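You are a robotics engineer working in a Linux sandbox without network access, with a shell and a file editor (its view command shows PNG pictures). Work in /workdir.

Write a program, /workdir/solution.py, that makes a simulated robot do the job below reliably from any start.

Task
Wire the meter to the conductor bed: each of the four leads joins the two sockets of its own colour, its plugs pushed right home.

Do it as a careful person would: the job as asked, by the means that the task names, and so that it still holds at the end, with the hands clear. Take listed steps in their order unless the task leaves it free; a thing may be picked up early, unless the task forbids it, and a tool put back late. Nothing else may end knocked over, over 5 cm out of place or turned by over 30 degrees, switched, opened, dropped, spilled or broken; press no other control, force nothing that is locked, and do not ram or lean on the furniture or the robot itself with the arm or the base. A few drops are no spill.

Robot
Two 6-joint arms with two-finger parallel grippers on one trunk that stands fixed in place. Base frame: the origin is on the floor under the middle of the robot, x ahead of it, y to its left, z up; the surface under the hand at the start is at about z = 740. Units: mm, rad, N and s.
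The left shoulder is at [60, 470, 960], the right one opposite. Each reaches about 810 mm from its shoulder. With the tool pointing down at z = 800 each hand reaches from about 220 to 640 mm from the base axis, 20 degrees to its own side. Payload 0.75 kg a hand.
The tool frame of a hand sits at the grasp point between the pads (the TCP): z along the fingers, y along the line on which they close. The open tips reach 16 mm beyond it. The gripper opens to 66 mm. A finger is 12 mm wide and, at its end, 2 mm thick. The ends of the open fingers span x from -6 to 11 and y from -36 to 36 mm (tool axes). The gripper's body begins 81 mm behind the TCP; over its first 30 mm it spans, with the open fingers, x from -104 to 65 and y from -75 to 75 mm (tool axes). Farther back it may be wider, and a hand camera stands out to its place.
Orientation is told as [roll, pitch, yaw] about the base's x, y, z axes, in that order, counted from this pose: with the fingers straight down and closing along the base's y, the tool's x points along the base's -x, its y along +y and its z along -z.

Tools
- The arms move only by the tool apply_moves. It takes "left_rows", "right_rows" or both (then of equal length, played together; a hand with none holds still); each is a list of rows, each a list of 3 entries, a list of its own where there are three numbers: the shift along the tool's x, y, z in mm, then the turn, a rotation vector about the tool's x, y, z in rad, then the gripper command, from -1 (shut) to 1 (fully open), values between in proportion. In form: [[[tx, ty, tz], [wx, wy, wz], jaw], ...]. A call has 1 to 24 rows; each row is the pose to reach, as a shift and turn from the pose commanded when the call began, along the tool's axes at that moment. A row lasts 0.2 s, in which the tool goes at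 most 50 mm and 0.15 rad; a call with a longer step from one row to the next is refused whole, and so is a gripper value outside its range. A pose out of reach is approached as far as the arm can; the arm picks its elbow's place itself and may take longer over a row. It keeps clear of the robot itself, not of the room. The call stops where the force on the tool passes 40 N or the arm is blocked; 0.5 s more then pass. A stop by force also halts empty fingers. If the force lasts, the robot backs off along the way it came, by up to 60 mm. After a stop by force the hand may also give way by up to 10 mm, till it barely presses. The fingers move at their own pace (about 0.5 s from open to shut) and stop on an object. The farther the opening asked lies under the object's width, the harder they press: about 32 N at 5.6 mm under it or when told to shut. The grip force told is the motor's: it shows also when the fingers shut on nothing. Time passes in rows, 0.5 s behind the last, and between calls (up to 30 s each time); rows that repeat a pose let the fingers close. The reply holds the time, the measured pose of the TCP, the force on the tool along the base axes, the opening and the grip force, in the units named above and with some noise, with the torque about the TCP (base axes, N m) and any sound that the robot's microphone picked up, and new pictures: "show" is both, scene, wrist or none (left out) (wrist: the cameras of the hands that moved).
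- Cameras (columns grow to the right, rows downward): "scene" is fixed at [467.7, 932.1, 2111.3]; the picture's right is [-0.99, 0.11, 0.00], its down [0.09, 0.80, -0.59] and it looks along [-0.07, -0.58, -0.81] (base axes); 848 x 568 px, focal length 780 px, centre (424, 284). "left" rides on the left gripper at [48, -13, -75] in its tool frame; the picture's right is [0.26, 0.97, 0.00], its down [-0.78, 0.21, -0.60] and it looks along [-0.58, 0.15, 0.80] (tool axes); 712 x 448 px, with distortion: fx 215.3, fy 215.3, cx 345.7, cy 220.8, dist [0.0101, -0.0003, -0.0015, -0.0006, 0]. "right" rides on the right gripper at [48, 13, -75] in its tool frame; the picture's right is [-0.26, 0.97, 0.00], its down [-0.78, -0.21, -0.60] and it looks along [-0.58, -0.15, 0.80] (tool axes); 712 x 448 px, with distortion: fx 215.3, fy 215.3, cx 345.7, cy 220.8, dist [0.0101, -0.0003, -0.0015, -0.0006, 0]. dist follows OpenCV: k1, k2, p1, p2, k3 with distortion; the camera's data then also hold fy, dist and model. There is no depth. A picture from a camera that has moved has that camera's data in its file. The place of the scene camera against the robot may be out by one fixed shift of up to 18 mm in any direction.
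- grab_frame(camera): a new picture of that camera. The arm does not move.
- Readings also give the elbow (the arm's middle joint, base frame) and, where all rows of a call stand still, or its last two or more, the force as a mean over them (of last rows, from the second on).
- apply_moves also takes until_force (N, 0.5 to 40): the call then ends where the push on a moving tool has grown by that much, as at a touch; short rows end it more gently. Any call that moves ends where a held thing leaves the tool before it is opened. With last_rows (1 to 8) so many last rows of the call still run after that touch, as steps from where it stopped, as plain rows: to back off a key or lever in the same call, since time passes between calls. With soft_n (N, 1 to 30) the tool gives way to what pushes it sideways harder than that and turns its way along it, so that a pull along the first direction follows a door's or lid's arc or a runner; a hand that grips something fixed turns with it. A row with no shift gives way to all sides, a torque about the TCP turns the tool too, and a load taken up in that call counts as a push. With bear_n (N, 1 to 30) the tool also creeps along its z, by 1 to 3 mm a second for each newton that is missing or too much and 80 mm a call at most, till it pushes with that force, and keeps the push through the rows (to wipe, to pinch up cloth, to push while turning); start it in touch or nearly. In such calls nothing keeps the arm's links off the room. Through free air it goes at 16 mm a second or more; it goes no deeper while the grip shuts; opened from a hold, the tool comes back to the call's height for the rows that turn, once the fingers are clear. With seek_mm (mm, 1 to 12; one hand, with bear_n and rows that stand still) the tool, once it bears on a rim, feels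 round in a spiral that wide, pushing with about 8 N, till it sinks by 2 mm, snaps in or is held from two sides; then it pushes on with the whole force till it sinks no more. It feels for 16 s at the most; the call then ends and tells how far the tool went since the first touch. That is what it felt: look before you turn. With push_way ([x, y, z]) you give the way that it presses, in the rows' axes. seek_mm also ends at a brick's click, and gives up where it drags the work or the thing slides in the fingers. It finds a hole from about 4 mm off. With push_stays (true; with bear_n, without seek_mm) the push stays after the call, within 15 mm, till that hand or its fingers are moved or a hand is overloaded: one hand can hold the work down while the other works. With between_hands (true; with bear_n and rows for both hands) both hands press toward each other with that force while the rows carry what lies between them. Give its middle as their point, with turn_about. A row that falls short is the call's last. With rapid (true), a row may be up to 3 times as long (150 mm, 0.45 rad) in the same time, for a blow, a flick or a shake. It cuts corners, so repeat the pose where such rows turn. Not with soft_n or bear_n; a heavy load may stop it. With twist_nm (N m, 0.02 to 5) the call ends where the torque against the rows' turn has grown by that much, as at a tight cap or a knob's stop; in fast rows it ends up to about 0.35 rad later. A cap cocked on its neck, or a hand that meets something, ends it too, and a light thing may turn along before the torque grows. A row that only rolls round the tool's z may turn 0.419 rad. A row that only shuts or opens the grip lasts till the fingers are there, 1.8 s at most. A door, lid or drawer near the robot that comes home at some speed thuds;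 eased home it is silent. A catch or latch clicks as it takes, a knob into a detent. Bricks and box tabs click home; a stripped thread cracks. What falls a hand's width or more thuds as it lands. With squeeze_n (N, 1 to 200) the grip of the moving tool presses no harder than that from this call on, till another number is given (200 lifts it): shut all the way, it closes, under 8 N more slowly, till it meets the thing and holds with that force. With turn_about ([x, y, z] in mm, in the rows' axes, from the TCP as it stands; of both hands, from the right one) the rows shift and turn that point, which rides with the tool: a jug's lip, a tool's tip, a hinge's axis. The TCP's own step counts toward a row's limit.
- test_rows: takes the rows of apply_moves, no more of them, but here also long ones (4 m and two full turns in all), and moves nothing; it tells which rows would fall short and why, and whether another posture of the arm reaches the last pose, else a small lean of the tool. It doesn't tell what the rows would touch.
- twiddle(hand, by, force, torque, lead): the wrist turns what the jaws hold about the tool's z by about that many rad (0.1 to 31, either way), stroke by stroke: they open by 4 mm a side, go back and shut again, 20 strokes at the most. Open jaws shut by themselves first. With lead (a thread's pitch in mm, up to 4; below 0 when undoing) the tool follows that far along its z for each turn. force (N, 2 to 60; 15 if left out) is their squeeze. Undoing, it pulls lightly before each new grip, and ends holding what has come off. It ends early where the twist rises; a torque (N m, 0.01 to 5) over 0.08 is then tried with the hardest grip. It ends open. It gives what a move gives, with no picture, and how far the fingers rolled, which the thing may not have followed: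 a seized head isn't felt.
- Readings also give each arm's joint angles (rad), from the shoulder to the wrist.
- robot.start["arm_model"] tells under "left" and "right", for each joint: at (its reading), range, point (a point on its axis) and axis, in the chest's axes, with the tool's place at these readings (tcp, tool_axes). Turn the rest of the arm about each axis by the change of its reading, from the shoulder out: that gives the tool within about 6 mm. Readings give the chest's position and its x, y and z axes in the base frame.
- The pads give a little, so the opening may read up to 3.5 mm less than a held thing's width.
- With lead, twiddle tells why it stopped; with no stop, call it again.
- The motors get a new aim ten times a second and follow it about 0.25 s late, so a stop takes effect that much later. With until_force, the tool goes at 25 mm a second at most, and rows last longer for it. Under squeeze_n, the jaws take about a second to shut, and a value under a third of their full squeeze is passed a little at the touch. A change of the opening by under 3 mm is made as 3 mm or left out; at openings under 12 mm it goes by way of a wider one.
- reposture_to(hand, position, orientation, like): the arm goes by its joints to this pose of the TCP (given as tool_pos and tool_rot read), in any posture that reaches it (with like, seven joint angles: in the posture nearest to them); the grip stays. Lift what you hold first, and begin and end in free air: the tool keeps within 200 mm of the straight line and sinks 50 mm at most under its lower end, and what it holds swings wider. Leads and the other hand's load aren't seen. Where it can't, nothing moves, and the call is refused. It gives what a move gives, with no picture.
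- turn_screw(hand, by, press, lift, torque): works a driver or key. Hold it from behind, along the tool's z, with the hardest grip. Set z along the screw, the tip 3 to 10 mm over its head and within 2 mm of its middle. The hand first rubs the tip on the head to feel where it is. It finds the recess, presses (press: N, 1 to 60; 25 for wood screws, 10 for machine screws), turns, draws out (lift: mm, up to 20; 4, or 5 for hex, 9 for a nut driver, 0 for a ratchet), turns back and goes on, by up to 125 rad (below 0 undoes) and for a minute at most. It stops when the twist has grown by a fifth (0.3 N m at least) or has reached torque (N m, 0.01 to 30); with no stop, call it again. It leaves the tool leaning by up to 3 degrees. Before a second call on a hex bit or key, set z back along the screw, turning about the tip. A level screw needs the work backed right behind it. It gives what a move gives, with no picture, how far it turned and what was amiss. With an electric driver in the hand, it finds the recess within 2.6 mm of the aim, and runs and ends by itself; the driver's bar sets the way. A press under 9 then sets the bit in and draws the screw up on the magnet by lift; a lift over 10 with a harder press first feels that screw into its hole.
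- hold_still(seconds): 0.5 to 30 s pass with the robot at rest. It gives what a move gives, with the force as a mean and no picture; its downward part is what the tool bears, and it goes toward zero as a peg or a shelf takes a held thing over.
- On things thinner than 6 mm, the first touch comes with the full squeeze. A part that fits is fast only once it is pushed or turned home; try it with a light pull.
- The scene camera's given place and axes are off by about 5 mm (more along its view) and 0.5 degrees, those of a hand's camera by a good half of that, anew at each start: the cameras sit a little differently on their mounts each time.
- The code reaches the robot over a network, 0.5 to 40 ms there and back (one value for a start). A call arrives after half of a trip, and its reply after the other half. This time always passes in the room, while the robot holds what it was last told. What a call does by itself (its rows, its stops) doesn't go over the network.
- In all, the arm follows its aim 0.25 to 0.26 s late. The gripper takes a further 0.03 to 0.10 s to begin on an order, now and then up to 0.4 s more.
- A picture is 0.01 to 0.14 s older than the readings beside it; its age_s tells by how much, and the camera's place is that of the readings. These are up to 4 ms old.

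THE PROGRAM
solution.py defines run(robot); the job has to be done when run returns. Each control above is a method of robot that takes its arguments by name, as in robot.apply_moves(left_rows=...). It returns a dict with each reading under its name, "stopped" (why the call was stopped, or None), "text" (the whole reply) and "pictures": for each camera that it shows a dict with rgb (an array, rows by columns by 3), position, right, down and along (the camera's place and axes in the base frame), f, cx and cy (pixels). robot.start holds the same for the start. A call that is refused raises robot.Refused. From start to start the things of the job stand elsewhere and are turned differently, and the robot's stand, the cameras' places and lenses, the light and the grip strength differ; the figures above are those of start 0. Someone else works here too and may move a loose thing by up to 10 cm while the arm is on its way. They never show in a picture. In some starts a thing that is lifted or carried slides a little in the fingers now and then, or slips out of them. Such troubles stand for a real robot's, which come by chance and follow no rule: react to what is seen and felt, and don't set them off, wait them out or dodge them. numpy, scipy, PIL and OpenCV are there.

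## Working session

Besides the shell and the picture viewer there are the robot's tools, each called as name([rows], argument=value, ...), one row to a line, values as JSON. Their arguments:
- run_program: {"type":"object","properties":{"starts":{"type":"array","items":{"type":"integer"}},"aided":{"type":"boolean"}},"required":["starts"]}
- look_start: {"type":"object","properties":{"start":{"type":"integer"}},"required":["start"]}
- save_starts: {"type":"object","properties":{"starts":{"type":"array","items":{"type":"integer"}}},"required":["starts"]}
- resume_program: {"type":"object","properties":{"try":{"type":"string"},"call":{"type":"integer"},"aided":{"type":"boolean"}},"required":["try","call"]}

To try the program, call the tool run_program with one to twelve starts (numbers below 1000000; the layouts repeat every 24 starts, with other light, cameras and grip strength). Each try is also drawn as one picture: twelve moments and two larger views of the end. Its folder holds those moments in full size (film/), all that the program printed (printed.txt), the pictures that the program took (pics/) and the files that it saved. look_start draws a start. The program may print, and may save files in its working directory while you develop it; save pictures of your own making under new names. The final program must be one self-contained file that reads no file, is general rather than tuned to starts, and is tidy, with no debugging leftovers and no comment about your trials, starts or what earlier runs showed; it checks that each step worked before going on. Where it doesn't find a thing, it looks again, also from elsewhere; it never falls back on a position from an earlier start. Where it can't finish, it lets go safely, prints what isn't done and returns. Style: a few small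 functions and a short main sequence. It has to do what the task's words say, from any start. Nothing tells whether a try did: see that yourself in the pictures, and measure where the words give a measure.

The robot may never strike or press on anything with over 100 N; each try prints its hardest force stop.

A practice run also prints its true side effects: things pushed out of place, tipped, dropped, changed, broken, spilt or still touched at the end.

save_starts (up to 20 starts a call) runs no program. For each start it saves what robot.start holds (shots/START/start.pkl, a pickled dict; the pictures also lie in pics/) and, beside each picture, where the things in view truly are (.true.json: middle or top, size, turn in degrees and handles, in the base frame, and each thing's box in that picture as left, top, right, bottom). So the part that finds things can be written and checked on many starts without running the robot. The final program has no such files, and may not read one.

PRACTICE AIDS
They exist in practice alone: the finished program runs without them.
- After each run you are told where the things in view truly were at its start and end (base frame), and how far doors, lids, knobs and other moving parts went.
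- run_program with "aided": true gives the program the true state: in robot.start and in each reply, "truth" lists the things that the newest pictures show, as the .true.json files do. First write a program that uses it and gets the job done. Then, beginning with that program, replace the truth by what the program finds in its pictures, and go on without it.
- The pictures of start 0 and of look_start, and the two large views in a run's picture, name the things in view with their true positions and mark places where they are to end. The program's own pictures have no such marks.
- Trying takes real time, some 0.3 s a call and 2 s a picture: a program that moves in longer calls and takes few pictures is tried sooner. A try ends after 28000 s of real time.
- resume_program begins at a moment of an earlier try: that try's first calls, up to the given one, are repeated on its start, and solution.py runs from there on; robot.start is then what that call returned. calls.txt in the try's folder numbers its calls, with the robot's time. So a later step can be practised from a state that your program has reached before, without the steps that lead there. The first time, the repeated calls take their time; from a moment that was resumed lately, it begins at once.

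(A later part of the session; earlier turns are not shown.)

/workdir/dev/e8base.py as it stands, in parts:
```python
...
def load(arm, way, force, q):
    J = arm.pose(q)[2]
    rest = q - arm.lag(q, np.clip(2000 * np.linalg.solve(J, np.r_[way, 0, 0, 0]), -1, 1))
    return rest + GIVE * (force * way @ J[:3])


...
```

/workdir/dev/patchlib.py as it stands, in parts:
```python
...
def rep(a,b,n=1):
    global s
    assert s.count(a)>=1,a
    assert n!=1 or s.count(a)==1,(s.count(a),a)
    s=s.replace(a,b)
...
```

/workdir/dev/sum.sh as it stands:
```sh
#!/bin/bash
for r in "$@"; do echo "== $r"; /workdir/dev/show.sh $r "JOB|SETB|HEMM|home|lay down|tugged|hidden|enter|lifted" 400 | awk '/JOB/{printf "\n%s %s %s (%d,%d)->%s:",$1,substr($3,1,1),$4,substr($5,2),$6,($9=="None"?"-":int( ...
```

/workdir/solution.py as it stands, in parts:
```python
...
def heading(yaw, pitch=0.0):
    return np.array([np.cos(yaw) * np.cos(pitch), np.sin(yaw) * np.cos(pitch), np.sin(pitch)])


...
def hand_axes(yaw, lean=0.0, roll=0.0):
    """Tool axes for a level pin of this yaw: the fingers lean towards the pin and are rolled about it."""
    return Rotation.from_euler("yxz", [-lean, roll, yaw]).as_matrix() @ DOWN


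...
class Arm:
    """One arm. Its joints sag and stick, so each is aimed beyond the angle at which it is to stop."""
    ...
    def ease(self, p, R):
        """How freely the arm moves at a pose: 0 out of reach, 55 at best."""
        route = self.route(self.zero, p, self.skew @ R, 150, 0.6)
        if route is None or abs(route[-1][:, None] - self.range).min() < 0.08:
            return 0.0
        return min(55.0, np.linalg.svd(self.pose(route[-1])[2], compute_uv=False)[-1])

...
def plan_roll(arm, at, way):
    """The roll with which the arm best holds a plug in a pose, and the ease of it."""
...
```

```bash
cd /workdir && sed -n 480,930p solution.py
```

```text
            p0, R0, _ = self.pose(self.aim)
            batch = fine[first:first + 24]
            rows = [[(R0.T @ (p - p0)).tolist(), turn_of(R0.T @ R).tolist(), self.jaw / 33 - 1]
                    for p, R, _ in map(self.pose, batch)]
            last = first + 24 >= len(fine)
            try:
                self.note(self.robot.apply_moves(**{self.side + "_rows": rows}, **options,
                                                 show=show if last else "none"))
            except self.robot.Refused as refusal:
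                raise Setback("the move was refused") from refusal
            self.aim = batch[-1]
            if self.reply["stopped"]:
                self.aim = self.q - self.lag(self.q)
                return False
        return True

    def go(self, p, R, step=24, show="none"):
        route = self.route(self.q, p, self.skew @ R, step, 0.1)
        if route is None:
            raise Setback("the place is out of reach")
        rest, aim, way, aims = self.q, self.aim, np.zeros(6), []
        for q in route:
            moves = (abs(q - rest) > 0.0012) | ((q - rest) * way > 0)
            way, rest = np.where(moves, np.sign(q - rest), way), np.where(moves, q, rest)
            aim = np.where(moves, q - self.lag(q, way), aim)
            aims.append(aim)
        if not self.send(aims + [aim], show):
            raise Setback("the move was stopped")
        self.aim = aim + 0.6 * np.clip(self.q - rest, -0.02, 0.02)

    def strain(self, way, force, wiggle, level, share):
        """Joint aims that make the tool push at this level, with a share of the friction of shoulder and elbow."""
        J, side = self.pose(self.q)[2], np.cross(UP, way)
        phase = np.linspace(0, 2 * np.pi, 13 if wiggle else 1)[:, None]
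        loads = force * way + wiggle * (0.5 * np.sin(2 * phase) * side - np.sin(phase) * UP)
        torques = loads @ J[:3, :1]
        loads -= side * (torques - np.clip(torques, -SWING, SWING)) / (side @ J[:3, 0])
        slide = np.clip(2000 * np.linalg.solve(J, np.r_[way, 0, 0, 0]), -1, 1) * [1, share, share, 1, 1, 1]
        sink = np.linalg.solve(J, np.r_[1.3 * np.clip(level - self.p[2], -3, 3) * UP, 0, 0, 0])
        aims = self.q + sink - self.lag(self.q, slide) + GIVE * (loads @ J[:3])
        aims[:, -1:] += 0.006 * wiggle * np.sin(2 * phase)
        return aims

    def press(self, way, force, level, wiggle=0.0):
        """Push with a force, wiggling if asked. Friction counts towards the force stop, so less is tried after one."""
        for share in (1, 0.5, 0):
            aims = self.strain(way, force, wiggle, level, share)
            if self.send([*np.linspace(self.aim, aims[0], 4)[1:], *aims, aims[-1]]) or self.snapped:
                return

    def relax(self):
        self.send([self.q - self.lag(self.q)] * 2)

    def grip(self, jaw, gentle=False):
        """Move the fingers. A gentle grip lets a cord slip through that is caught somewhere."""
        options = {} if gentle == self.gentle else {"squeeze_n": 10 if gentle else 200}
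        self.jaw, self.gentle = jaw, gentle
        if not self.send([self.aim] * 3, **options):
            self.send([self.aim] * 3)

    def holds(self):
        return self.jaw == 0 and self.width > 8

    def view(self):
        width = self.width + 1.4 * self.holds()
        return View(self.reply["pictures"][self.side], self.p, self.R, width, self.offset, self.skew)

    def trim(self, ring, way):
        """Learn how the hand's axes are misread from a ring that is known to face this way; gives its place."""
        slant = turn(np.cross(way, ring.way))
        self.skew, self.R = self.skew @ slant, slant.T @ self.R
        return self.p + (ring.at - self.p) @ slant

    def look(self, p, R, step=24):
        self.go(p, R, step, "wrist")
        return self.view()

    def overlook(self, p, R):
        """A view from high up. The fingers shut to clear it, but only there, where no cord can be between them."""
        if self.jaw:
            self.go(p, R)
            self.jaw = 0
            self.send([self.aim] * 3, "wrist")
            return self.view()
        return self.look(p, R)

    def park(self):
        if self.p[2] < TABLE + LOOP_HEIGHT:
            self.go(np.r_[np.clip(self.p[0] - 20, 260, 440), self.p[1], TABLE + LOOP_HEIGHT + 10], self.R)
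        self.go(np.array([320, 340 * self.sign, TABLE + 220]), hand_axes(0, LEAN))
        self.busy = False

    def find_fingers(self):
        """Learn how the camera sits on its mount from where the open fingers show."""
        view = self.view()
        fits = [fit(view, view.tint("black"), lambda x: finger_outline(view, x), start, [10, 10, 10],
                    (20, 12, 6, 3, 2), np.zeros(3), masked=False) for start in ([0, 0, 0], [-5, 0, 6], [5, 0, -6])]
        self.offset = max(fits, key=lambda found: found[1])[0]


# ---------------------------------------------------------------- planning

def nearest(things, at):
    return min(things, key=lambda thing: np.linalg.norm(thing.at - at))


def unfinished(sockets):
    return sorted({socket.colour for socket in sockets if socket.gap is None})


def stands_out(socket):
    return socket.gap is not None and not socket.home


def started(plug, sockets):
    """The socket that holds the other plug of the same lead, or None."""
    return next((socket for socket in sockets if socket.colour == plug.colour and socket.gap is not None), None)


def before_panels(p, sockets, room):
    """The place nearest to p that leaves this room in front of the panels."""
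    socket = nearest(sockets, p)
    p = p - max(0, room - (socket.at - p) @ socket.way) * socket.way
    return np.r_[max(p[0], PLATE_X + 65), p[1:]]


def roomy(arm, p, R, sockets, room):
    """A pose near a wanted one that keeps off the panels and is within the arm's reach."""
    p = before_panels(p, sockets, room)
    places = np.linspace(p, [340, 250 * arm.sign, p[2]], 16)
    return next((place for place in places if arm.ease(place, R) > 8), p), R


def clearance(p, R, sockets):
    """The least room between the open hand and the panels, the plugs in them and the robot's plate."""
    corners = np.r_[FINGER + [0, OPEN / 2, 0], PALM]
    points = p + both_sides(np.r_[corners, (corners + corners[2]) / 2]) @ R.T
    rooms = [np.maximum(points[:, 0] - PLATE_X, points[:, 2] - PLATE_Z)]
    panel = nearest(sockets, p)
    rooms.append(np.maximum((panel.at - points) @ panel.way, points[:, 2] - TABLE - CASE_HEIGHT))
    for socket in sockets:
        if socket.gap is not None:
            for back in (10, 30, 50):
                rooms.append(np.linalg.norm(points - socket.at + back * socket.way, axis=1) - 12)
    return np.min(rooms)


def grip_pose(plug, lean, roll):
    """The tool pose in which the fingertips are just on the table on both sides of a lying plug."""
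    R = hand_axes(angles(plug.way)[0], lean, roll)
    depth = (BARREL - (BARREL + 2) * abs(np.sin(roll))) / np.cos(roll)
    lowest = FINGER[1] if lean > 0 else FINGER[0]
    hold = np.array([FINGER[1, 0] / 2 + FINGER[0, 0] / 2, 0, 16])
    upward = np.array([-np.sin(lean), 0, -np.cos(lean)])
    hold = hold + ((lowest - hold) @ upward + depth) * upward
    return plug.at - BEHIND * plug.way - R @ hold, R


def plan_grip(arm, plug, sockets, most_roll=30):
    """The cost, lean and roll of the best grip on a lying plug; the cost is endless where there is none."""
    options = []
    for lean, roll in lattice(np.degrees([LEAN]).tolist() + [8, -8], around(most_roll, 10)):
        pose = grip_pose(plug, *np.radians([lean, roll]))
        cost = abs(roll) + 2 * abs(np.degrees(LEAN) - lean) + 3 * max(0, 15 - clearance(*pose, sockets))
        options.append((cost, *np.radians([lean, roll])))
    best = (np.inf, LEAN, 0.0)
    for cost, lean, roll in sorted(options):
        if cost < best[0]:
            ease = arm.ease(*grip_pose(plug, lean, roll))
            best = min(best, (cost + max(0, 35 - ease) if ease > 12 else np.inf, lean, roll))
    return best


def plan_roll(arm, at, way):
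    """The roll with which the arm best holds a plug in a pose, and the ease of it."""
    options = []
    for roll in np.radians(around(30, 10)):
        R = hand_axes(angles(way)[0], LEAN, roll)
        options.append((arm.ease(at - R @ (GRIP + BEHIND * pin_way(LEAN)), R) - 35 * abs(roll), roll))
    return max(options)


def lever(arm, socket):
    """How far beside the shoulder the push on a socket passes; from far across the arm cannot push hard."""
    return abs(np.cross(socket.at - arm.points[0], socket.way)[2])


def margin(plug, sockets):
    """How far a plug lies from the table's edge or from the panels, where it would be hard to get."""
    return min(plug.at[0] - PLATE_X, nearest(sockets, plug.at).at[0] + 35 - plug.at[0])


def in_lane(plug, socket):
    """Whether a plug lies in front of a socket, where the cord from it comes down."""
    offset = socket.at - plug.at + BEHIND * plug.way
    return -20 < offset @ socket.way < 220 and abs(np.cross(offset, socket.way)[2]) < 38


def urgency(plug, plugs, sockets):
    """How soon a plug should be taken. Of a loose lead, the end that is left lying swings away from the other."""
    least = min(margin(other, sockets) for other in plugs if other.colour == plug.colour)
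    if started(plug, sockets):
        return 40 - 0.3 * least
    return -0.3 * least - 2 * min(60, margin(plug, sockets) - least)


def choose_socket(arm, plug, plugs, sockets):
    """The cost of the best socket that an arm can push a plug into, and the socket or None."""
    others = [other for other in plugs if other.colour != plug.colour or np.linalg.norm(other.at - plug.at) > 35]
    options = [(np.inf, None)]
    for socket in sockets:
        if socket.colour == plug.colour and socket.gap is None and lever(arm, socket) < 515:
            covered = {other.colour for other in others if in_lane(other, socket)}
            cost = 70 * len(covered) - 35 * (plug.colour in covered) + 0.05 * np.linalg.norm(socket.at - plug.at)
            if plan_roll(arm, socket.at, socket.way)[0] > 12:
                options.append((cost, socket))
    return min(options, key=lambda option: option[0])


def plan_job(arm, plug, plugs, sockets):
    """The costs of an arm's grip on a plug and of what follows, and the socket: None if it must change hands."""
    grip, lean, roll = plan_grip(arm, plug, sockets)
    cost, socket = choose_socket(arm, plug, plugs, sockets)
    if grip == np.inf:
        return 100, 150 + lever(arm, Thing(plug.colour, plug.at, heading(0))), socket
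    loose = not started(plug, sockets)
    if clearance(*grip_pose(plug, lean, roll), sockets) < TIGHT:
        return grip, 30 + 400 * loose, socket
    if socket is None:
        cost = 60 + 200 * loose + choose_socket(arm.other, plug, plugs, sockets)[0]
    return grip, cost, socket


def tried(plug, attempts):
    """The arms that have taken on a plug at this place in vain."""
    return [arm for arm, other in attempts if other.colour == plug.colour and np.linalg.norm(other.at - plug.at) < 40]


def choose_job(arms, plugs, sockets, attempts):
    """The arm, plug and socket to take on next, or None. A hard grip is not put off, as it gets no easier."""
    jobs = []
    for plug in (plug for plug in plugs if plug.colour in unfinished(sockets)):
        failed, options = tried(plug, attempts), []
        for arm in arms:
            grip, cost, socket = plan_job(arm, plug, plugs, sockets)
            cost += grip + 60 * failed.count(arm) + 0.1 * np.linalg.norm(plug.at[:2] - arm.points[0, :2])
            options.append((cost, grip, arm, socket))
        cost, grip, arm, socket = min(options, key=lambda option: option[0])
        cost += 60 * (plug.crowded + len(failed)) + 100 * (1 - plug.score) - urgency(plug, plugs, sockets)
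        if len(failed) < 4 and cost < np.inf:
            jobs.append((cost - 0.75 * grip, arm, plug, socket))
    return min(jobs, key=lambda job: job[0])[1:] if jobs else None


def clear_spot(views, sockets, near, sides):
    """A place for a plug between the edge and the panels and between two values of y, clear of what the views show."""
    front = nearest(sockets, near).at[0] - 114
    places = lattice(np.arange(290, max(front, 300), 10), np.arange(min(sides), max(sides) + 1, 10), [TABLE + BARREL])
    patch = lattice(around(60, 4), around(48, 4), [0])
    weight = np.exp(-(patch[:, 0] / 40) ** 2 - (patch[:, 1] / 28) ** 2)
    taken = sum((view.shows(colour, places[:, None] + patch) > 0) @ weight for view in views for colour in COLOURS)
    return places[np.argmin(taken + 0.03 * np.linalg.norm(places - near, axis=1))]


# ---------------------------------------------------------------- looking

def inspect(arm, socket, empty=False):
    """Look at a socket from close by: note where it is, and whether its plug is missing or stands well out."""
    R = hand_axes(angles(socket.way)[0], LEAN, plan_roll(arm, socket.at, socket.way)[1])
    arm.jaw = WIDE
    for side, height in ((0, 40), (12, 55), (-12, 30)):
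        p = socket.at - 55 * socket.way + [0, side, height]
        view = arm.look(np.r_[p[:2], max(p[2], TABLE + 70)], R)
        filled = None if empty else seated_plug(view, socket)
        spots = socket.at + lattice(around(20, 20), around(36, 2), around(36, 2))
        ring = None if filled else next(find_rings(view, socket.colour, spots, socket.way), None)
        if filled:
            socket.at, socket.gap = arm.trim(filled, socket.way), filled.gap
        elif ring and ring.score > (0.75 if socket.gap is None else 0.9):
            socket.at, socket.gap = arm.trim(ring, socket.way), None
            socket.snapped = socket.home = False
        else:
            continue
        return True
    return False


def handiest(arms, socket):
    return min(arms, key=lambda arm: lever(arm, socket))


def spot_sockets(arm, p, sockets):
    """Look at the panels from a place, and add the sockets that are new and stand in line with the others."""
    view = arm.overlook(p, hand_axes(0, np.radians(40)))
    spots = lattice((450, 490, 530, 570), around(540, 2), np.arange(TABLE + 10, TABLE + 80, 2))
    rings = [ring for colour in COLOURS for ring in find_rings(view, colour, spots, heading(0))]
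    row = [thing.at for thing in sockets + rings if thing.colour != "black"]
    for ring in sorted(rings, key=lambda ring: -arm.sign * ring.at[1]) if len(row) > 1 else []:
        known = [socket.at for socket in sockets if socket.colour == ring.colour]
        new = len(known) < 2 and all(np.linalg.norm(at - ring.at) > 100 for at in known)
        in_line = (abs(ring.at - np.median(row, 0))[[0, 2]] < 30).all()
        socket = Thing(ring.colour, ring.at, heading(0))
        if new and in_line and lever(arm, socket) < 515 and inspect(arm, socket, empty=True):
            sockets.append(socket)


def find_sockets(arms):
    """All sockets that can be found. They stand in one row, which tells the way into them."""
    sockets = []
    places = (370, 170, 160), (360, 330, 150), (360, 40, 140), (400, 240, 130), (320, 420, 150), (400, 100, 150)
    for x, y, z in places:
        for arm in arms:
            if len(sockets) < 2 * len(COLOURS):
                with suppress(Setback):
                    spot_sockets(arm, np.array([x, y * arm.sign, TABLE + z]), sockets)
    if len(sockets) > 4:
        x, y, _ = np.transpose([socket.at for socket in sockets])
        for socket in sockets:
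            socket.way = heading(-np.arctan(np.polyfit(y, x, 1)[0]))
    return sockets


def survey(arm, sockets, wide=False):
    """Views of the arm's side of the table."""
    places = ((0, 320), (-130, 320), (-150, 20), (-20, 20), (-70, 180)) if wide else ((0, 120), (-125, 120))
    front = min(420, min(socket.at[0] for socket in sockets) - 70)
    views = []
    for x, y in places if unfinished(sockets) else []:
        with suppress(Setback):
            p = np.array([max(front + x, 270), y * arm.sign, TABLE + 200])
            views.append(arm.overlook(p, hand_axes(0, np.radians(0 if x else 8))))
    return views


def loose_plugs(views, sockets):
    """The plugs that the views show lying on the table. One plug may come up several times."""
    spots = lattice(np.arange(PLATE_X, 580, 2), around(560, 2), [TABLE + BARREL])
    plugs = []
    for view in views:
        for plug in (plug for colour in unfinished(sockets) for plug in lying_plugs(view, colour, spots)):
            ray = unit(plug.at - view.eye)
            stuck = any(s.colour == plug.colour and s.gap is not None and plug.way @ s.way > 0.9 and
                        np.linalg.norm(np.cross(s.at - view.eye, ray)) < 40 for s in sockets)
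            plug.at = view.eye + ray * (TABLE + BARREL - view.eye[2]) / ray[2]
            plug.way = heading(angles(plug.way)[0])
            if not stuck and plug.at[0] > PLATE_X and (margin(plug, sockets) > 75 or plug.score > 0.74):
                plugs.append(plug)
    return plugs


def free_pieces(view, colour, sockets, middle, size):
    """The pieces of a cord near a place that lie on the open table."""
    spots = np.r_[middle[:2], TABLE + BARREL] + lattice(around(size, 1.5), around(size, 1.5), [0])
    spots = spots[(spots[:, 0] > PLATE_X + 30) & (spots[:, 0] < nearest(sockets, middle).at[0] - 20)]
    return cord_pieces(view, colour, spots)


def hidden_plug(views, colour, sockets):
    """Where a plug that does not show is likely to be: beyond where its cord runs off the open table."""
    pieces = [piece for view in views for piece in free_pieces(view, colour, sockets, view.p, 200)]
    if not pieces:
        return None
    piece = min(pieces, key=lambda piece: margin(piece, sockets))
    return Thing(colour, piece.at + 70 * piece.way, piece.way, score=0.0)


def find_again(view, plug, span, find=lying_plugs):
    """The plug or piece of cord in a view that agrees best with one seen before, or None."""
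    spots = plug.at - BEHIND * plug.way + lattice(around(span, 2), around(span, 2), [0])
    found = find(view, plug.colour, spots)
    costs = [np.linalg.norm(other.at - plug.at) - 10 * other.way @ plug.way - 30 * other.score for other in found]
    return found[np.argmin(costs)] if found else None


# ---------------------------------------------------------------- handling

def hover_over(arm, plug, sockets):
    """Find a plug again from above it, also where it has been moved meanwhile."""
    def look(height, span):
        cost, lean, roll = plan_grip(arm, plug, sockets)
        p, R = grip_pose(plug, lean, roll)
        p, R = np.r_[p[:2] - 15 * plug.way[:2], TABLE + height], R if cost < np.inf else hand_axes(0, LEAN)
        return find_again(arm.look(*roomy(arm, p, R, sockets, 55)), plug, span)

    for _ in range(3):
        found = look(83, 60)
        if found and np.linalg.norm(found.at - plug.at) < 45 and found.way @ plug.way > 0.7:
            return found
        found = found or look(148, 130)
        if not found:
            raise Setback("the plug is not where it was seen")
        plug = Thing(plug.colour, np.r_[found.at[:2], TABLE + BARREL], found.way)
    raise Hemmed(plug)


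def come_down(arm, thing, lean, roll, find):
    """Bring the open fingers to just above a lying thing, correcting by sight; gives the thing as last seen."""
    def look(height):
        p, R = grip_pose(thing, lean, roll)
        p = p - R @ [np.sin(lean), 0, np.cos(lean)] * (height + 13 * abs(roll))
        found = find_again(arm.look(p, R, 12), thing, 24, find)
        return found if found and found.way @ thing.way > 0.5 else None

    for _ in range(3):
        found = look(20) or look(38) or look(56)
        if not found:
            raise Setback("the thing was lost from sight")
        settled, thing = np.linalg.norm(found.at - thing.at) < 8, found
        if settled:
            break
    return thing


def pinch(arm, p, R, gentle=False):
    """Lower the fingertips till they feel the table and shut them; a rolled hand does so in two steps."""
    rolled = abs(R[2, 1])
    depth = 2.5 - 12 * rolled
    for jaw in [AJAR, 0] if rolled > 0.25 else [0]:
        for depth in np.arange(depth, 11, 2):
            arm.go(p - depth * UP, R, 5)
            short = arm.p[2] - p[2] + depth
            if short > 1.3:
                break
        if short > 4:
            depth -= short - 3
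            arm.go(p - depth * UP, R, 5)
        arm.grip(jaw, gentle)


def pick_up(arm, plug, sockets, choosy):
    """Take a plug from the table; gives its pose in tool axes."""
    arm.jaw = OPEN
    plug = hover_over(arm, plug, sockets)
    cost, lean, roll = plan_grip(arm, plug, sockets)
    if cost == np.inf or clearance(*grip_pose(plug, lean, roll), sockets) < TIGHT or choosy and plug.crowded > 0.7:
        raise Hemmed(plug)
    plug = come_down(arm, plug, lean, roll, lying_plugs)
    p, R = grip_pose(plug, lean, roll)
    pinch(arm, p, R)
    if not 8 < arm.width < THICK:
        raise Hemmed(plug)
    arm.go(*roomy(arm, arm.p + 9 * UP - 22 * plug.way, R, sockets, 55), 8)
    view = arm.look(*roomy(arm, np.r_[arm.p[:2], TABLE + 80], R, sockets, 95))
    if not arm.holds():
        raise Setback("the plug has slipped from the fingers")
    held = held_plug(view, plug.colour)
    if held and overlaid(view, Thing(held.colour, arm.p + arm.R @ held.at, arm.R @ held.way)) > 0.08:
        arm.go(p + 10 * UP - 10 * plug.way, R, 10)
        raise Hemmed(plug)
    return held
```

```bash
cd /workdir && sed -n 930,1400p solution.py
```

```text
def detour(piece, plug):
    """How far a piece of cord is from lying just behind a plug, with a toll on the bends that would join them."""
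    chord = (plug.at - 15 * plug.way - piece.at + BEHIND * piece.way)[:2] + 1e-6
    bends = np.arccos(np.clip([unit(chord) @ plug.way[:2], abs(unit(chord) @ piece.way[:2])], -1, 1))
    return abs(np.linalg.norm(chord) - 53) + 1.5 * np.linalg.norm(chord) * bends @ bends


def choose_piece(arm, plug, sockets):
    """Look for the cord behind a plug; gives the piece of it that is best to grip, with the lean and roll for that."""
    behind, options = plug.at - 68 * plug.way, []
    for height, most_roll in ((170, 0), (135, 10), (220, 20)):
        p = np.r_[max(behind[0], 270), behind[1], TABLE + height]
        view = arm.overlook(*roomy(arm, p, hand_axes(0), sockets, 80))
        pieces = free_pieces(view, plug.colour, sockets, before_panels(p, sockets, 80), 190)
        costs = [detour(piece, plug) + 200 * piece.crowded + 70 * len(tried(piece, arm.tugs)) for piece in pieces]
        for k in np.argsort(costs)[:40]:
            cost, lean, roll = plan_grip(arm, pieces[k], sockets, most_roll)
            if cost < np.inf and clearance(*grip_pose(pieces[k], lean, roll), sockets) > TIGHT:
                options.append((costs[k] + cost + 15 * (pieces[k].way @ plug.way < 0), pieces[k], lean, roll))
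        if any(cost < 150 for cost, *_ in options):
            break
    if not options:
        raise Setback("no piece of the cord can be gripped")
    return min(options, key=lambda option: option[0])[1:]


def tug(arm, plug, sockets, spot):
    """Take a loose lead by its cord, behind a plug that cannot be gripped, and draw the plug out to a clear spot."""
    piece, lean, roll = choose_piece(arm, plug, sockets)
    arm.tugs.append((arm, piece))
    p, R = grip_pose(piece, lean, roll)
    arm.jaw = OPEN
    arm.go(*roomy(arm, p + 70 * UP, R, sockets, 55))
    piece = come_down(arm, piece, lean, roll, cord_pieces)
    p, R = grip_pose(piece, lean, roll)
    pinch(arm, p, R, gentle=True)
    if not 0.8 < arm.width < THICK:
        raise Setback("the fingers missed the cord")
    length = np.linalg.norm(plug.at - p) + 160 * (plug.score == 0)
    away = piece.way * np.sign(piece.way @ (p - plug.at))
    above = np.r_[spot[:2] + min(length, 60) * away[:2], TABLE + np.clip(length, 90, 220)]
    above[0] = max(above[0], PLATE_X + 160)  # nearer to the table's edge, the lead might slide off
    end = np.r_[above[0], above[1] + 0.7 * arm.sign * max(0, length - 80), p[2] + 8]
    for place in (p + 20 * away + 65 * UP, above, end):
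        arm.go(*roomy(arm, place, R, sockets, 70), 15)
    let_go(arm)


def let_go(arm):
    arm.grip(OPEN)
    arm.go(arm.p + 60 * UP, arm.R, 12)


def lean_of(held):
    return np.arctan2(held.way[2], -held.way[0])


def sits_well(arm, held):
    """Whether the plug alone is in the fingers, straight and with enough of it standing out."""
    if held is None or not arm.holds() or arm.width > THICK:
        return False
    ahead = (held.at - GRIP) @ held.way
    low = (held.at - GRIP - ahead * held.way)[2]
    return 9.5 < ahead < 26 and low < 3.5 and -0.17 < lean_of(held) - LEAN < 0.25


def lay_down(arm, held, spot):
    """Lay the plug on the table, its pin towards the panels."""
    lean = np.clip(lean_of(held), -0.3, 0.7) if held else LEAN
    R = hand_axes(0, lean, plan_roll(arm, spot, heading(0))[1] / 2)
    corners = both_sides(FINGER[:3] + [0, BARREL, 0])
    if held:
        corners = np.r_[corners, [held.at + back * held.way - R.T @ UP * BARREL for back in (0, -30)]]
    p = np.r_[spot[:2], TABLE + 1 - (corners @ R.T)[:, 2].min()]
    arm.go(p + 55 * UP, R)
    with suppress(Setback):
        arm.go(p, R, 10)
    let_go(arm)


def aligned(arm, held, socket):
    """The tool's axes that put the held plug in line with a socket; a little nose up, as the push tips it down."""
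    return hand_axes(angles(socket.way)[0], lean_of(held) + 0.035, plan_roll(arm, socket.at, socket.way)[1])


def pin_at(held, socket, R, gap, side=0.0, high=0.0):
    """The tool's place with the pin's tip this far in front of a socket."""
    tip = socket.at - gap * socket.way + side * np.cross(UP, socket.way) + high * UP
    return tip - R @ (held.at + PIN * held.way)


def tip_of(arm, held, socket):
    """Where the pin's tip is against the socket's mouth: how deep, how far aside and how high."""
    offset = arm.p + arm.R @ (held.at + PIN * held.way) - socket.at
    return np.array([socket.way, np.cross(UP, socket.way), UP]) @ offset


def sight(arm, held, socket, gap, sides, doubt):
    """Measure a socket from in front of it, between the fingers; gives the view that showed it."""
    R = aligned(arm, held, socket)
    for side in sides:
        view = arm.look(pin_at(held, socket, R, gap, -arm.sign * side), R, 10)
        spots = socket.at + lattice([0], around(0.7 * gap, 1.5), around(0.7 * gap, 1.5))
        ring = next(find_rings(view, socket.colour, spots, socket.way, doubt), None)
        if ring:
            socket.at = arm.trim(ring, socket.way)
            return view
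    raise Setback("the socket does not show between the fingers")


def likeliest(misses):
    """Where to try the pin next. Meeting the panel late or early tells of an error along the line of sight."""
    places = lattice(around(6, 0.5), around(8, 0.5))
    depth = np.mean([1.2] + [miss[0] for miss in misses])
    chance = np.exp(-(((places - [0, 0.2 - 0.55 * depth]) / [2.5, 3]) ** 2).sum(1))
    for miss in misses:
        chance *= 1 - 0.9 * np.exp(-(np.linalg.norm(places - miss[1:], axis=1) / 1.8) ** 4)
    return places[chance.argmax()]


def hop(arm, held, socket, gaps):
    """Go from one gap to the next above the socket's level, over any cord that runs across in front of it."""
    for gap in gaps:
        R = aligned(arm, held, socket)
        arm.go(pin_at(held, socket, R, gap, high=20), R, 8)


def enter(arm, held, socket, from_above):
    """Line the pin up and try it under a light push, till it slides in; gives the tool's level for that."""
    misses = []
    for _ in range(8):
        view = sight(arm, held, socket, 45, (0, 14, 24, -14), 0.1)
        held = held_plug(view, held.colour)
        if not sits_well(arm, held):
            raise Setback("the plug has shifted in the fingers")
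        hop(arm, held, socket, (45, 20) if from_above else ())
        with suppress(Setback):
            sight(arm, held, socket, 20, (0, 5, 9), 0.005)
        hop(arm, held, socket, (20, 6) if from_above else ())
        R, place = aligned(arm, held, socket), likeliest(misses)
        for gap, step in ((6, 5), (-1, 3)):
            arm.go(pin_at(held, socket, R, gap, *place), R, step)
        level, tips = arm.p[2], []
        for force in (6, 14, 18):
            arm.press(socket.way, force, level)
            tips.append(tip_of(arm, held, socket))
        if 1.5 < tips[-1][0] - tips[0][0] < 4:
            arm.press(socket.way, 18, level, 4)
            tips.append(tip_of(arm, held, socket))
        depth, aside, _ = tips[-1]
        if depth > min(9, tips[0][0] + 4) and abs(aside) < 4.3:
            return level
        misses.append(tips[0])
        arm.relax()
        arm.go(arm.p - 20 * socket.way, R, 6)
    raise Setback("the pin does not find the socket")


def press_home(arm, socket, level):
    """Push till the plug snaps in, let go and look at it."""
    for force in [22] if socket.home else (22, 25, 28):
        if arm.snapped:
            break
        arm.press(socket.way, force, level, 6)
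    if arm.snapped:
        arm.press(socket.way, 16, arm.p[2])
    arm.relax()
    socket.home |= arm.snapped
    socket.snapped |= arm.snapped
    arm.grip(OPEN)
    arm.go(arm.p - 40 * arm.R[:, 2], arm.R, 8)
    if inspect(arm, socket) and socket.gap is not None:
        socket.home = socket.gap < (5 if socket.home else 2)


def take_hold(arm, socket):
    """Grip a plug that is in its socket; gives its pose in tool axes."""
    held = Thing(socket.colour, GRIP + BEHIND * pin_way(LEAN), pin_way(LEAN))
    R = aligned(arm, held, socket)
    p = pin_at(held, socket, R, max(socket.gap, 2) - PIN, high=-1)
    arm.jaw, arm.snapped = OPEN, False
    arm.go(p - 30 * R[:, 2], R)
    arm.go(p, R, 6)
    arm.grip(0)
    if not arm.holds():
        socket.home = False
        raise Setback("the fingers missed the plug")
    return held


def plug_in(arm, held, socket, spare=2):
    """Carry a plug to its socket, tipping off any cord that hangs on its pin. One that will not go home starts anew."""
    side = arm.sign * max(arm.sign * socket.at[1], 60)
    arm.go(np.array([socket.at[0] - 185, side, TABLE + LOOP_HEIGHT]), hand_axes(0, -0.5))
    R = aligned(arm, held, socket)
    arm.go(pin_at(held, socket, R, 60, high=25), R)
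    arm.snapped = False
    level = enter(arm, held, socket, from_above=spare == 1)
    socket.gap = 5.0
    press_home(arm, socket, level)
    arm = handiest((arm, arm.other), socket)
    if stands_out(socket):
        secure(arm, socket)
    if stands_out(socket) and spare:
        plug_in(arm, unplug(arm, socket), socket, spare - 1)


def secure(arm, socket):
    """Look at a socket again and press its plug with a fresh grip: once, and further while it seems to stand out."""
    inspect(arm, socket)
    for tries in range(3):
        if socket.gap is not None and not (tries and socket.home):
            socket.home &= socket.gap < 5
            take_hold(arm, socket)
            press_home(arm, socket, arm.p[2])
    socket.home |= socket.snapped and socket.gap < 6


def unplug(arm, socket):
    """Work a plug out of its socket; gives its pose in tool axes."""
    inspect(arm, socket)
    if socket.gap is None:
        raise Setback("the plug is no longer in its socket")
    held = take_hold(arm, socket)
    socket.home, start = False, arm.p
    for force in range(14, 27, 2):
        arm.press(-socket.way, force, start[2], 6)
        if (start - arm.p) @ socket.way > PIN and arm.holds():
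            arm.go(start - 50 * socket.way, aligned(arm, held, socket), 8)
            socket.gap, socket.snapped = None, False
            return held
    arm.relax()
    arm.grip(OPEN)
    raise Setback("the plug does not come out")


def lift_free(arm, socket):
    """Unplug a lead and lift it till it hangs free, let its other plug down on the open table and plug in again."""
    held = unplug(arm, socket)
    front, side = socket.at[0] - 165, arm.sign * socket.at[1]
    for x, y, z, lean in ((front + 20, side, 200, 0.6), (front, 220, HANG + 170, 1.5),
                          (front, 50 if side > 150 else side + 150, HANG, 1.4), (270, side, 300, 0.7)):
        arm.go(np.array([x, arm.sign * y, TABLE + z]), hand_axes(0, lean), 16)
    plug_in(arm, held, socket)


def back_away(arm, sockets, spot):
    """Draw back from the panels, lay down whatever is held and lift the open hand."""
    arm.relax()
    if not arm.holds():
        arm.grip(OPEN)
    if arm.p[2] > TABLE + 35:
        arm.go(*roomy(arm, arm.p, arm.R, sockets, 75), 8)
    arm.go(np.r_[arm.p[:2] - 40 * arm.R[:2, 2], max(arm.p[2], TABLE + 80)], arm.R, 12)
    if arm.holds():
        lay_down(arm, None, spot)


def recover(arm, sockets, spot):
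    """Free the hand after a setback. Where a cord holds it back, it puts its plug down right there."""
    for _ in range(3):
        with suppress(Setback):
            back_away(arm, sockets, spot)
            return
        with suppress(Setback):
            if arm.holds():
                arm.go(np.r_[arm.p[:2], TABLE + 25], arm.R, 8)
        with suppress(Setback):
            arm.grip(OPEN)


@contextmanager
def recovery(arms, sockets, spot=(350.0, 0.0, TABLE)):
    try:
        yield
    except Setback:
        recover(max(arms, key=lambda arm: arm.busy), sockets, np.array(spot))


# ---------------------------------------------------------------- the job

def free_plug(arm, plug, sockets, spot):
    """Bring a plug that cannot be gripped out into the open, by the lead's other plug or else by its cord."""
    filled = started(plug, sockets)
    if filled:
        lift_free(handiest((arm, arm.other), filled), filled)
    else:
        tug(arm if arm.sign * (plug.at - 68 * plug.way)[1] > -25 else arm.other, plug, sockets, spot)


def move_plug(arm, plug, socket, sockets, spot, tries):
    """Put a plug into its socket, or else bring it where it is better to get at."""
    try:
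        if plug.score == 0 or tries == 2:
            raise Hemmed(plug)
        held = pick_up(arm, plug, sockets, choosy=tries == 0)
    except Hemmed as hemmed:
        if arm.p[2] < TABLE + 50:
            let_go(arm)
        if tries or plug.score == 0 or started(plug, sockets):
            free_plug(arm, hemmed.args[0], sockets, spot)
        return
    if socket and sits_well(arm, held):
        plug_in(arm, held, socket)
    else:
        lay_down(arm, held, spot)


def search(arms, sockets, attempts):
    """Look the whole table over; gives the views, and the plugs that show or else where they are likely to be."""
    views = {arm: survey(arm, sockets, wide=True) for arm in arms}
    plugs = {arm: loose_plugs(views[arm], sockets) for arm in arms}
    if not choose_job(arms, sum(plugs.values(), []), sockets, attempts):
        hidden = [hidden_plug(sum(views.values(), []), colour, sockets) for colour in unfinished(sockets)]
        plugs[arms[0]] += [plug for plug in hidden if plug]
    return views, plugs


def fill_sockets(arms, sockets):
    """Bring plug after plug to its socket, looking the table over again after each."""
    views = {arm: survey(arm, sockets) for arm in arms}
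    plugs, attempts = {arm: loose_plugs(views[arm], sockets) for arm in arms}, []
    for _ in range(24):
        job = choose_job(arms, sum(plugs.values(), []), sockets, attempts)
        if job is None and unfinished(sockets):
            views, plugs = search(arms, sockets, attempts)
            job = choose_job(arms, sum(plugs.values(), []), sockets, attempts)
        if job is None:
            return
        arm, plug, socket = job
        seen, side = sum(views.values(), []), arm.sign * np.clip(arm.sign * plug.at[1], 70, 250)
        spot = clear_spot(seen, sockets, plug.at, (side - 80, side + 80) if socket else (-30, 30))
        with recovery(arms, sockets, clear_spot(seen, sockets, plug.at, (plug.at[1] - 50, plug.at[1] + 50))):
            move_plug(arm, plug, socket, sockets, spot, len(tried(plug, attempts)))
        if socket is None or socket.gap is None:
            attempts.append((arm, plug))
        arm = arm if arm.busy else arm.other
        views[arm] = survey(arm, sockets)
        plugs[arm] = loose_plugs(views[arm], sockets)
        plugs[arm.other] = [other for other in plugs[arm.other] if other.colour != plug.colour]


def redo_sockets(arms, sockets):
    """Take out the plugs that would not go home, and put them in afresh."""
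    for socket in filter(stands_out, sockets):
        arm = handiest(arms, socket)
        with recovery(arms, sockets):
            plug_in(arm, unplug(arm, socket), socket, spare=1)


def check_sockets(arms, sockets):
    """Go over all the plugs again, since a dragged cord may have drawn one out a little."""
    for socket in sorted(sockets, key=lambda socket: socket.at[1]):
        with recovery(arms, sockets):
            secure(handiest(arms, socket), socket)


def report(sockets):
    for colour in COLOURS:
        count = sum(socket.home for socket in sockets if socket.colour == colour)
        if count < 2:
            print(f"Not done: the {colour} lead has only {count} of its 2 plugs pushed home.")


def run(robot):
    arms = left, right = Arm(robot, "left"), Arm(robot, "right")
    left.other, right.other = right, left
    for arm in arms:
        arm.find_fingers()
    with suppress(Setback):
        right.park()
    sockets = find_sockets(arms)
    for _ in range(4):
        if not all(socket.home for socket in sockets):
            redo_sockets(arms, sockets)
            fill_sockets(arms, sockets)
            check_sockets(arms, sockets)
    for arm in arms:
        with suppress(Setback):
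            arm.park()
    report(sockets)
```

```bash
cd /workdir && cat dev/patchlib.py && cat dev/build.py && grep -n "def fill_sockets" -A 32 dev/main.py && cat dev/sum2.sh && ls
```

```text
import re
s=open('dev/main.py').read()
def rep(a,b,n=1):
    global s
    assert s.count(a)>=1,a
    assert n!=1 or s.count(a)==1,(s.count(a),a)
    s=s.replace(a,b)
def func(name,new):
    global s
    m=re.search(r'^def '+name+r'\(.*?(?=^\n\n(def |class |# ---|@data)|\Z)',s,re.S|re.M)
    assert m,name
    s=s[:m.start()]+new.strip('\n')+'\n'+s[m.end():]
import sys
s=open('/workdir/dev/main.py').read()
if 'final' in sys.argv: s=''.join(l for l in s.splitlines(True) if not l.rstrip().endswith('#DBG'))
open('/workdir/solution.py','w').write(s)
1301:def fill_sockets(arms, sockets):
1302-    """Bring plug after plug to its socket, looking the table over again after each."""
1303-    views = {arm: survey(arm, sockets) for arm in arms}
1304-    plugs, attempts = {arm: loose_plugs(views[arm], sockets) for arm in arms}, []
1305-    for _ in range(24):
1306-        if DBG["arm"].reply["time"] > LIMIT: return  #DBG
1307-        job = choose_job(arms, sum(plugs.values(), []), sockets, attempts)
1308-        if job is None and unfinished(sockets):
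1309-            views, plugs = search(arms, sockets, attempts)
1310-            job = choose_job(arms, sum(plugs.values(), []), sockets, attempts)
1311-        if job is None:
1312-            return
1313-        arm, plug, socket = job
1314-        log("JOB", arm.side, plug.colour, plug.at, "->", socket and socket.at)  #DBG
1315-        seen, side = sum(views.values(), []), arm.sign * np.clip(arm.sign * plug.at[1], 70, 250)
1316-        spot = clear_spot(seen, sockets, plug.at, (side - 80, side + 80) if socket else (-30, 30))
1317-        with recovery(arms, sockets, clear_spot(seen, sockets, plug.at, (plug.at[1] - 50, plug.at[1] + 50))):
1318-            move_plug(arm, plug, socket, sockets, spot, len(tried(plug, attempts)))
1319-        if socket is None or socket.gap is None:
1320-            attempts.append((arm, plug))
1321-        arm = arm if arm.busy else arm.other
1322-        views[arm] = survey(arm, sockets)
1323-        arm.send([arm.aim], "scene"); log("STATE", [(t["name"][:3], *np.int32(t["centre"]).tolist()) for t in arm.reply.get("truth", []) if "plug" in t["name"]])  #DBG
1324-        plugs[arm] = loose_plugs(views[arm], sockets)
1325-        plugs[arm.other] = [other for other in plugs[arm.other] if other.colour != plug.colour]
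1326-
1327-
1328-def redo_sockets(arms, sockets):
1329-    """Take out the plugs that would not go home, and put them in afresh."""
1330-    for socket in filter(stands_out, sockets):
1331-        log("JOB", "redo", socket.colour, socket.at, "->", None)  #DBG
1332-        arm = handiest(arms, socket)
1333-        with recovery(arms, sockets):
#!/bin/bash
for r in /workdir/runs/$1_*; do /workdir/dev/sum.sh $(basename $r) | tr '\n' ' ' | sed 's/->[-0-9]*:/:/g; s/SETBACK the/!/g; s/black/k/g; s/yellow/y/g; s/blue/b/g; s/ red/ r/g; s/ H/ /g; s/ c all (0,0)/ CHECK/g'; echo; done
__pycache__
dev
pics
runs
shots
solution.py
start0
view
```

```bash
cd /workdir && cat > /tmp/reach.py <<'EOF'
import pickle, glob, sys, numpy as np
sys.path.insert(0,'/workdir')
import solution as S
f=sorted(glob.glob('/workdir/shots/*/start.pkl'))
class R: pass
for p in f[:3]:
    r=R(); r.start=pickle.load(open(p,'rb'))
    for side in ('left','right'):
        a=S.Arm(r,side)
        print(p,side)
        for x in (290,340,400):
            row=[]
            for y in (30,0,-30,-60,-90,-120):
                spot=np.array([x,a.sign*y,S.TABLE+6])
                roll=S.plan_roll(a,spot,S.heading(0))[1]/2
                Rr=S.hand_axes(0,S.LEAN,roll)
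                row.append((round(a.ease(spot+[0,0,15],Rr)),round(a.ease(spot+[0,0,70],Rr))))
            print(x,row)
EOF
python3 /tmp/reach.py
```

```text
/workdir/shots/0/start.pkl left
290 [(55, 55), (55, 55), (55, 55), (55, 55), (45, 44), (0, 30)]
340 [(55, 55), (55, 55), (55, 55), (54, 53), (45, 44), (0, 31)]
400 [(55, 55), (55, 55), (55, 55), (48, 47), (0, 35), (0, 0)]
/workdir/shots/0/start.pkl right
290 [(55, 55), (55, 55), (55, 55), (55, 55), (45, 44), (0, 30)]
340 [(55, 55), (55, 55), (55, 55), (54, 53), (45, 44), (0, 31)]
400 [(55, 55), (55, 55), (55, 55), (48, 47), (0, 36), (0, 0)]
/workdir/shots/1/start.pkl left
290 [(55, 55), (55, 55), (55, 55), (55, 55), (45, 44), (0, 30)]
340 [(55, 55), (55, 55), (55, 55), (54, 53), (45, 44), (0, 31)]
400 [(55, 55), (55, 55), (55, 55), (48, 47), (0, 35), (0, 0)]
/workdir/shots/1/start.pkl right
290 [(55, 55), (55, 55), (55, 55), (55, 55), (45, 44), (0, 30)]
340 [(55, 55), (55, 55), (55, 55), (54, 53), (45, 44), (0, 31)]
400 [(55, 55), (55, 55), (55, 55), (48, 47), (0, 35), (0, 0)]
/workdir/shots/10/start.pkl left
290 [(55, 55), (55, 55), (55, 55), (55, 55), (45, 44), (0, 30)]
340 [(55, 55), (55, 55), (55, 55), (54, 53), (45, 44), (0, 31)]
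400 [(55, 55), (55, 55), (55, 55), (48, 47), (0, 35), (0, 0)]
/workdir/shots/10/start.pkl right
290 [(55, 55), (55, 55), (55, 55), (55, 55), (45, 44), (0, 30)]
340 [(55, 55), (55, 55), (55, 55), (54, 53), (45, 44), (0, 31)]
400 [(55, 55), (55, 55), (55, 55), (48, 47), (0, 35), (0, 0)]
```

```bash
cd /workdir && python3 - <<'EOF'
exec(open('dev/patchlib.py').read())
rep('''        seen, side = sum(views.values(), []), arm.sign * np.clip(arm.sign * plug.at[1], 70, 250)
        spot = clear_spot(seen, sockets, plug.at, (side - 80, side + 80) if socket else (-30, 30))
''','''        seen = sum(views.values(), [])
        spot = clear_spot(seen, sockets, plug.at, drop_zone(arm, plug, socket, attempts))
''')
rep('''def clear_spot(views, sockets, near, sides):''','''def drop_zone(arm, plug, socket, attempts):
    """The values of y between which to lay a plug down: near by, or for the other arm and farther over each time."""
    if socket:
        return arm.sign * np.clip(arm.sign * plug.at[1], 70, 250) + np.array([-80, 80])
    before = sum(taker is arm and other.colour == plug.colour for taker, other in attempts)
    return -arm.sign * 25 * min(before, 2) + np.array([-30, 30])


def clear_spot(views, sockets, near, sides):''')
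open('dev/main.py','w').write(s)
EOF
python3 dev/build.py && grep -n "LIMIT" dev/main.py | head -3 && python3 -c "import ast;ast.parse(open('solution.py').read())"
```

```text
48:LIMIT = 1800  #DBG
1314:        if DBG["arm"].reply["time"] > LIMIT: return  #DBG
1370:        if DBG["arm"].reply["time"] > LIMIT: break  #DBG
```

run_program(starts=[262,286,310,334], aided=true)

```text
start 262: the program ran to its end; ended at 1032 s after 492 calls; force stops 7, the hardest at 40 N; side effects: none; picture: runs/054_start262/film.png
truly, at the start (base frame, mm): blue meter lead middle [477.0, 247.0, 743.0]; blue banana plug middle [419.0, 104.0, 746.0], turned 90.0 degrees; blue banana plug middle [470.0, 85.0, 746.0], turned 98.0 degrees; red meter lead middle [325.0, 222.0, 743.0]; red banana plug middle [291.0, 66.0, 746.0], turned 79.0 degrees; red banana plug middle [345.0, 64.0, 746.0], turned 75.0 degrees; black meter lead middle [437.0, -254.0, 743.0]; black banana plug middle [395.0, -103.0, 746.0], turned 4.0 degrees; black banana plug middle [449.0, -92.0, 746.0], turned -136.0 degrees; yellow meter lead middle [384.0, -351.0, 743.0]; yellow banana plug middle [291.0, -212.0, 746.0], turned -20.0 degrees; yellow banana plug middle [345.0, -207.0, 746.0], turned 11.0 degrees
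truly, at the end (base frame, mm): blue meter lead middle [391.0, -167.0, 754.0]; blue banana plug middle [517.0, -75.0, 782.0], turned -83.0 degrees; blue banana plug middle [517.0, -280.0, 782.0], turned -50.0 degrees; red meter lead middle [378.0, 150.0, 754.0]; red banana plug middle [517.0, 25.0, 782.0], turned 95.0 degrees; red banana plug middle [517.0, 280.0, 782.0], turned -91.0 degrees; black meter lead middle [386.0, -268.0, 777.0]; black banana plug middle [517.0, -125.0, 782.0], turned 85.0 degrees; black banana plug middle [517.0, -380.0, 782.0], turned 90.0 degrees; yellow meter lead middle [393.0, 83.0, 763.0]; yellow banana plug middle [517.0, -25.0, 782.0], turned -91.0 degrees; yellow banana plug middle [517.0, 180.0, 782.0], turned 89.0 degrees

start 286: the program ran to its end; ended at 987 s after 488 calls; force stops 0; side effects: none; picture: runs/054_start286/film.png
truly, at the start (base frame, mm): blue meter lead middle [477.0, 247.0, 743.0]; blue banana plug middle [419.0, 104.0, 746.0], turned 90.0 degrees; blue banana plug middle [470.0, 85.0, 746.0], turned 98.0 degrees; red meter lead middle [325.0, 222.0, 743.0]; red banana plug middle [291.0, 66.0, 746.0], turned 79.0 degrees; red banana plug middle [345.0, 64.0, 746.0], turned 75.0 degrees; black meter lead middle [437.0, -254.0, 743.0]; black banana plug middle [395.0, -103.0, 746.0], turned 4.0 degrees; black banana plug middle [449.0, -92.0, 746.0], turned -136.0 degrees; yellow meter lead middle [384.0, -351.0, 743.0]; yellow banana plug middle [291.0, -212.0, 746.0], turned -20.0 degrees; yellow banana plug middle [345.0, -207.0, 746.0], turned 11.0 degrees
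truly, at the end (base frame, mm): blue meter lead middle [375.0, -161.0, 754.0]; blue banana plug middle [517.0, -280.0, 782.0], turned 91.0 degrees; blue banana plug middle [517.0, -75.0, 782.0], turned -127.0 degrees; red meter lead middle [378.0, 144.0, 754.0]; red banana plug middle [517.0, 25.0, 782.0], turned 93.0 degrees; red banana plug middle [517.0, 280.0, 782.0], turned -94.0 degrees; black meter lead middle [400.0, -252.0, 756.0]; black banana plug middle [517.0, -380.0, 782.0], turned 91.0 degrees; black banana plug middle [517.0, -125.0, 782.0], turned -92.0 degrees; yellow meter lead middle [393.0, 84.0, 759.0]; yellow banana plug middle [517.0, -25.0, 782.0], turned -92.0 degrees; yellow banana plug middle [517.0, 180.0, 782.0], turned 171.0 degrees

start 310: the program ran to its end; ended at 891 s after 437 calls; force stops 0; side effects: none; picture: runs/054_start310/film.png
truly, at the start (base frame, mm): blue meter lead middle [476.0, 247.0, 743.0]; blue banana plug middle [419.0, 104.0, 746.0], turned 90.0 degrees; blue banana plug middle [470.0, 85.0, 746.0], turned 98.0 degrees; red meter lead middle [325.0, 222.0, 743.0]; red banana plug middle [291.0, 66.0, 746.0], turned 79.0 degrees; red banana plug middle [345.0, 64.0, 746.0], turned 75.0 degrees; black meter lead middle [437.0, -253.0, 743.0]; black banana plug middle [395.0, -103.0, 746.0], turned 4.0 degrees; black banana plug middle [449.0, -91.0, 746.0], turned -136.0 degrees; yellow meter lead middle [384.0, -351.0, 743.0]; yellow banana plug middle [291.0, -212.0, 746.0], turned -20.0 degrees; yellow banana plug middle [345.0, -207.0, 746.0], turned 11.0 degrees
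truly, at the end (base frame, mm): blue meter lead middle [375.0, -167.0, 756.0]; blue banana plug middle [517.0, -280.0, 782.0], turned -101.0 degrees; blue banana plug middle [517.0, -75.0, 782.0], turned -101.0 degrees; red meter lead middle [377.0, 147.0, 756.0]; red banana plug middle [517.0, 25.0, 782.0], turned 93.0 degrees; red banana plug middle [517.0, 280.0, 782.0], turned -91.0 degrees; black meter lead middle [385.0, -268.0, 776.0]; black banana plug middle [517.0, -125.0, 782.0], turned -63.0 degrees; black banana plug middle [517.0, -380.0, 782.0], turned 90.0 degrees; yellow meter lead middle [388.0, 78.0, 759.0]; yellow banana plug middle [517.0, -25.0, 782.0], turned -97.0 degrees; yellow banana plug middle [517.0, 180.0, 782.0], turned 108.0 degrees

start 334: the program ran to its end; ended at 880 s after 444 calls; force stops 2, the hardest at 40 N; side effects: none; picture: runs/054_start334/film.png
truly, at the start (base frame, mm): blue meter lead middle [477.0, 247.0, 743.0]; blue banana plug middle [419.0, 104.0, 746.0], turned 90.0 degrees; blue banana plug middle [470.0, 85.0, 746.0], turned 98.0 degrees; red meter lead middle [325.0, 222.0, 743.0]; red banana plug middle [291.0, 66.0, 746.0], turned 79.0 degrees; red banana plug middle [345.0, 64.0, 746.0], turned 75.0 degrees; black meter lead middle [437.0, -254.0, 743.0]; black banana plug middle [395.0, -103.0, 746.0], turned 4.0 degrees; black banana plug middle [449.0, -92.0, 746.0], turned -136.0 degrees; yellow meter lead middle [384.0, -351.0, 743.0]; yellow banana plug middle [291.0, -212.0, 746.0], turned -20.0 degrees; yellow banana plug middle [345.0, -207.0, 746.0], turned 11.0 degrees
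truly, at the end (base frame, mm): blue meter lead middle [374.0, -163.0, 756.0]; blue banana plug middle [517.0, -280.0, 782.0], turned -106.0 degrees; blue banana plug middle [517.0, -75.0, 782.0], turned -106.0 degrees; red meter lead middle [377.0, 146.0, 755.0]; red banana plug middle [517.0, 25.0, 782.0], turned 94.0 degrees; red banana plug middle [517.0, 280.0, 782.0], turned -90.0 degrees; black meter lead middle [385.0, -268.0, 776.0]; black banana plug middle [517.0, -125.0, 782.0], turned 26.0 degrees; black banana plug middle [517.0, -380.0, 782.0], turned 91.0 degrees; yellow meter lead middle [388.0, 80.0, 758.0]; yellow banana plug middle [517.0, -25.0, 782.0], turned -94.0 degrees; yellow banana plug middle [517.0, 180.0, 782.0], turned -106.0 degrees
```

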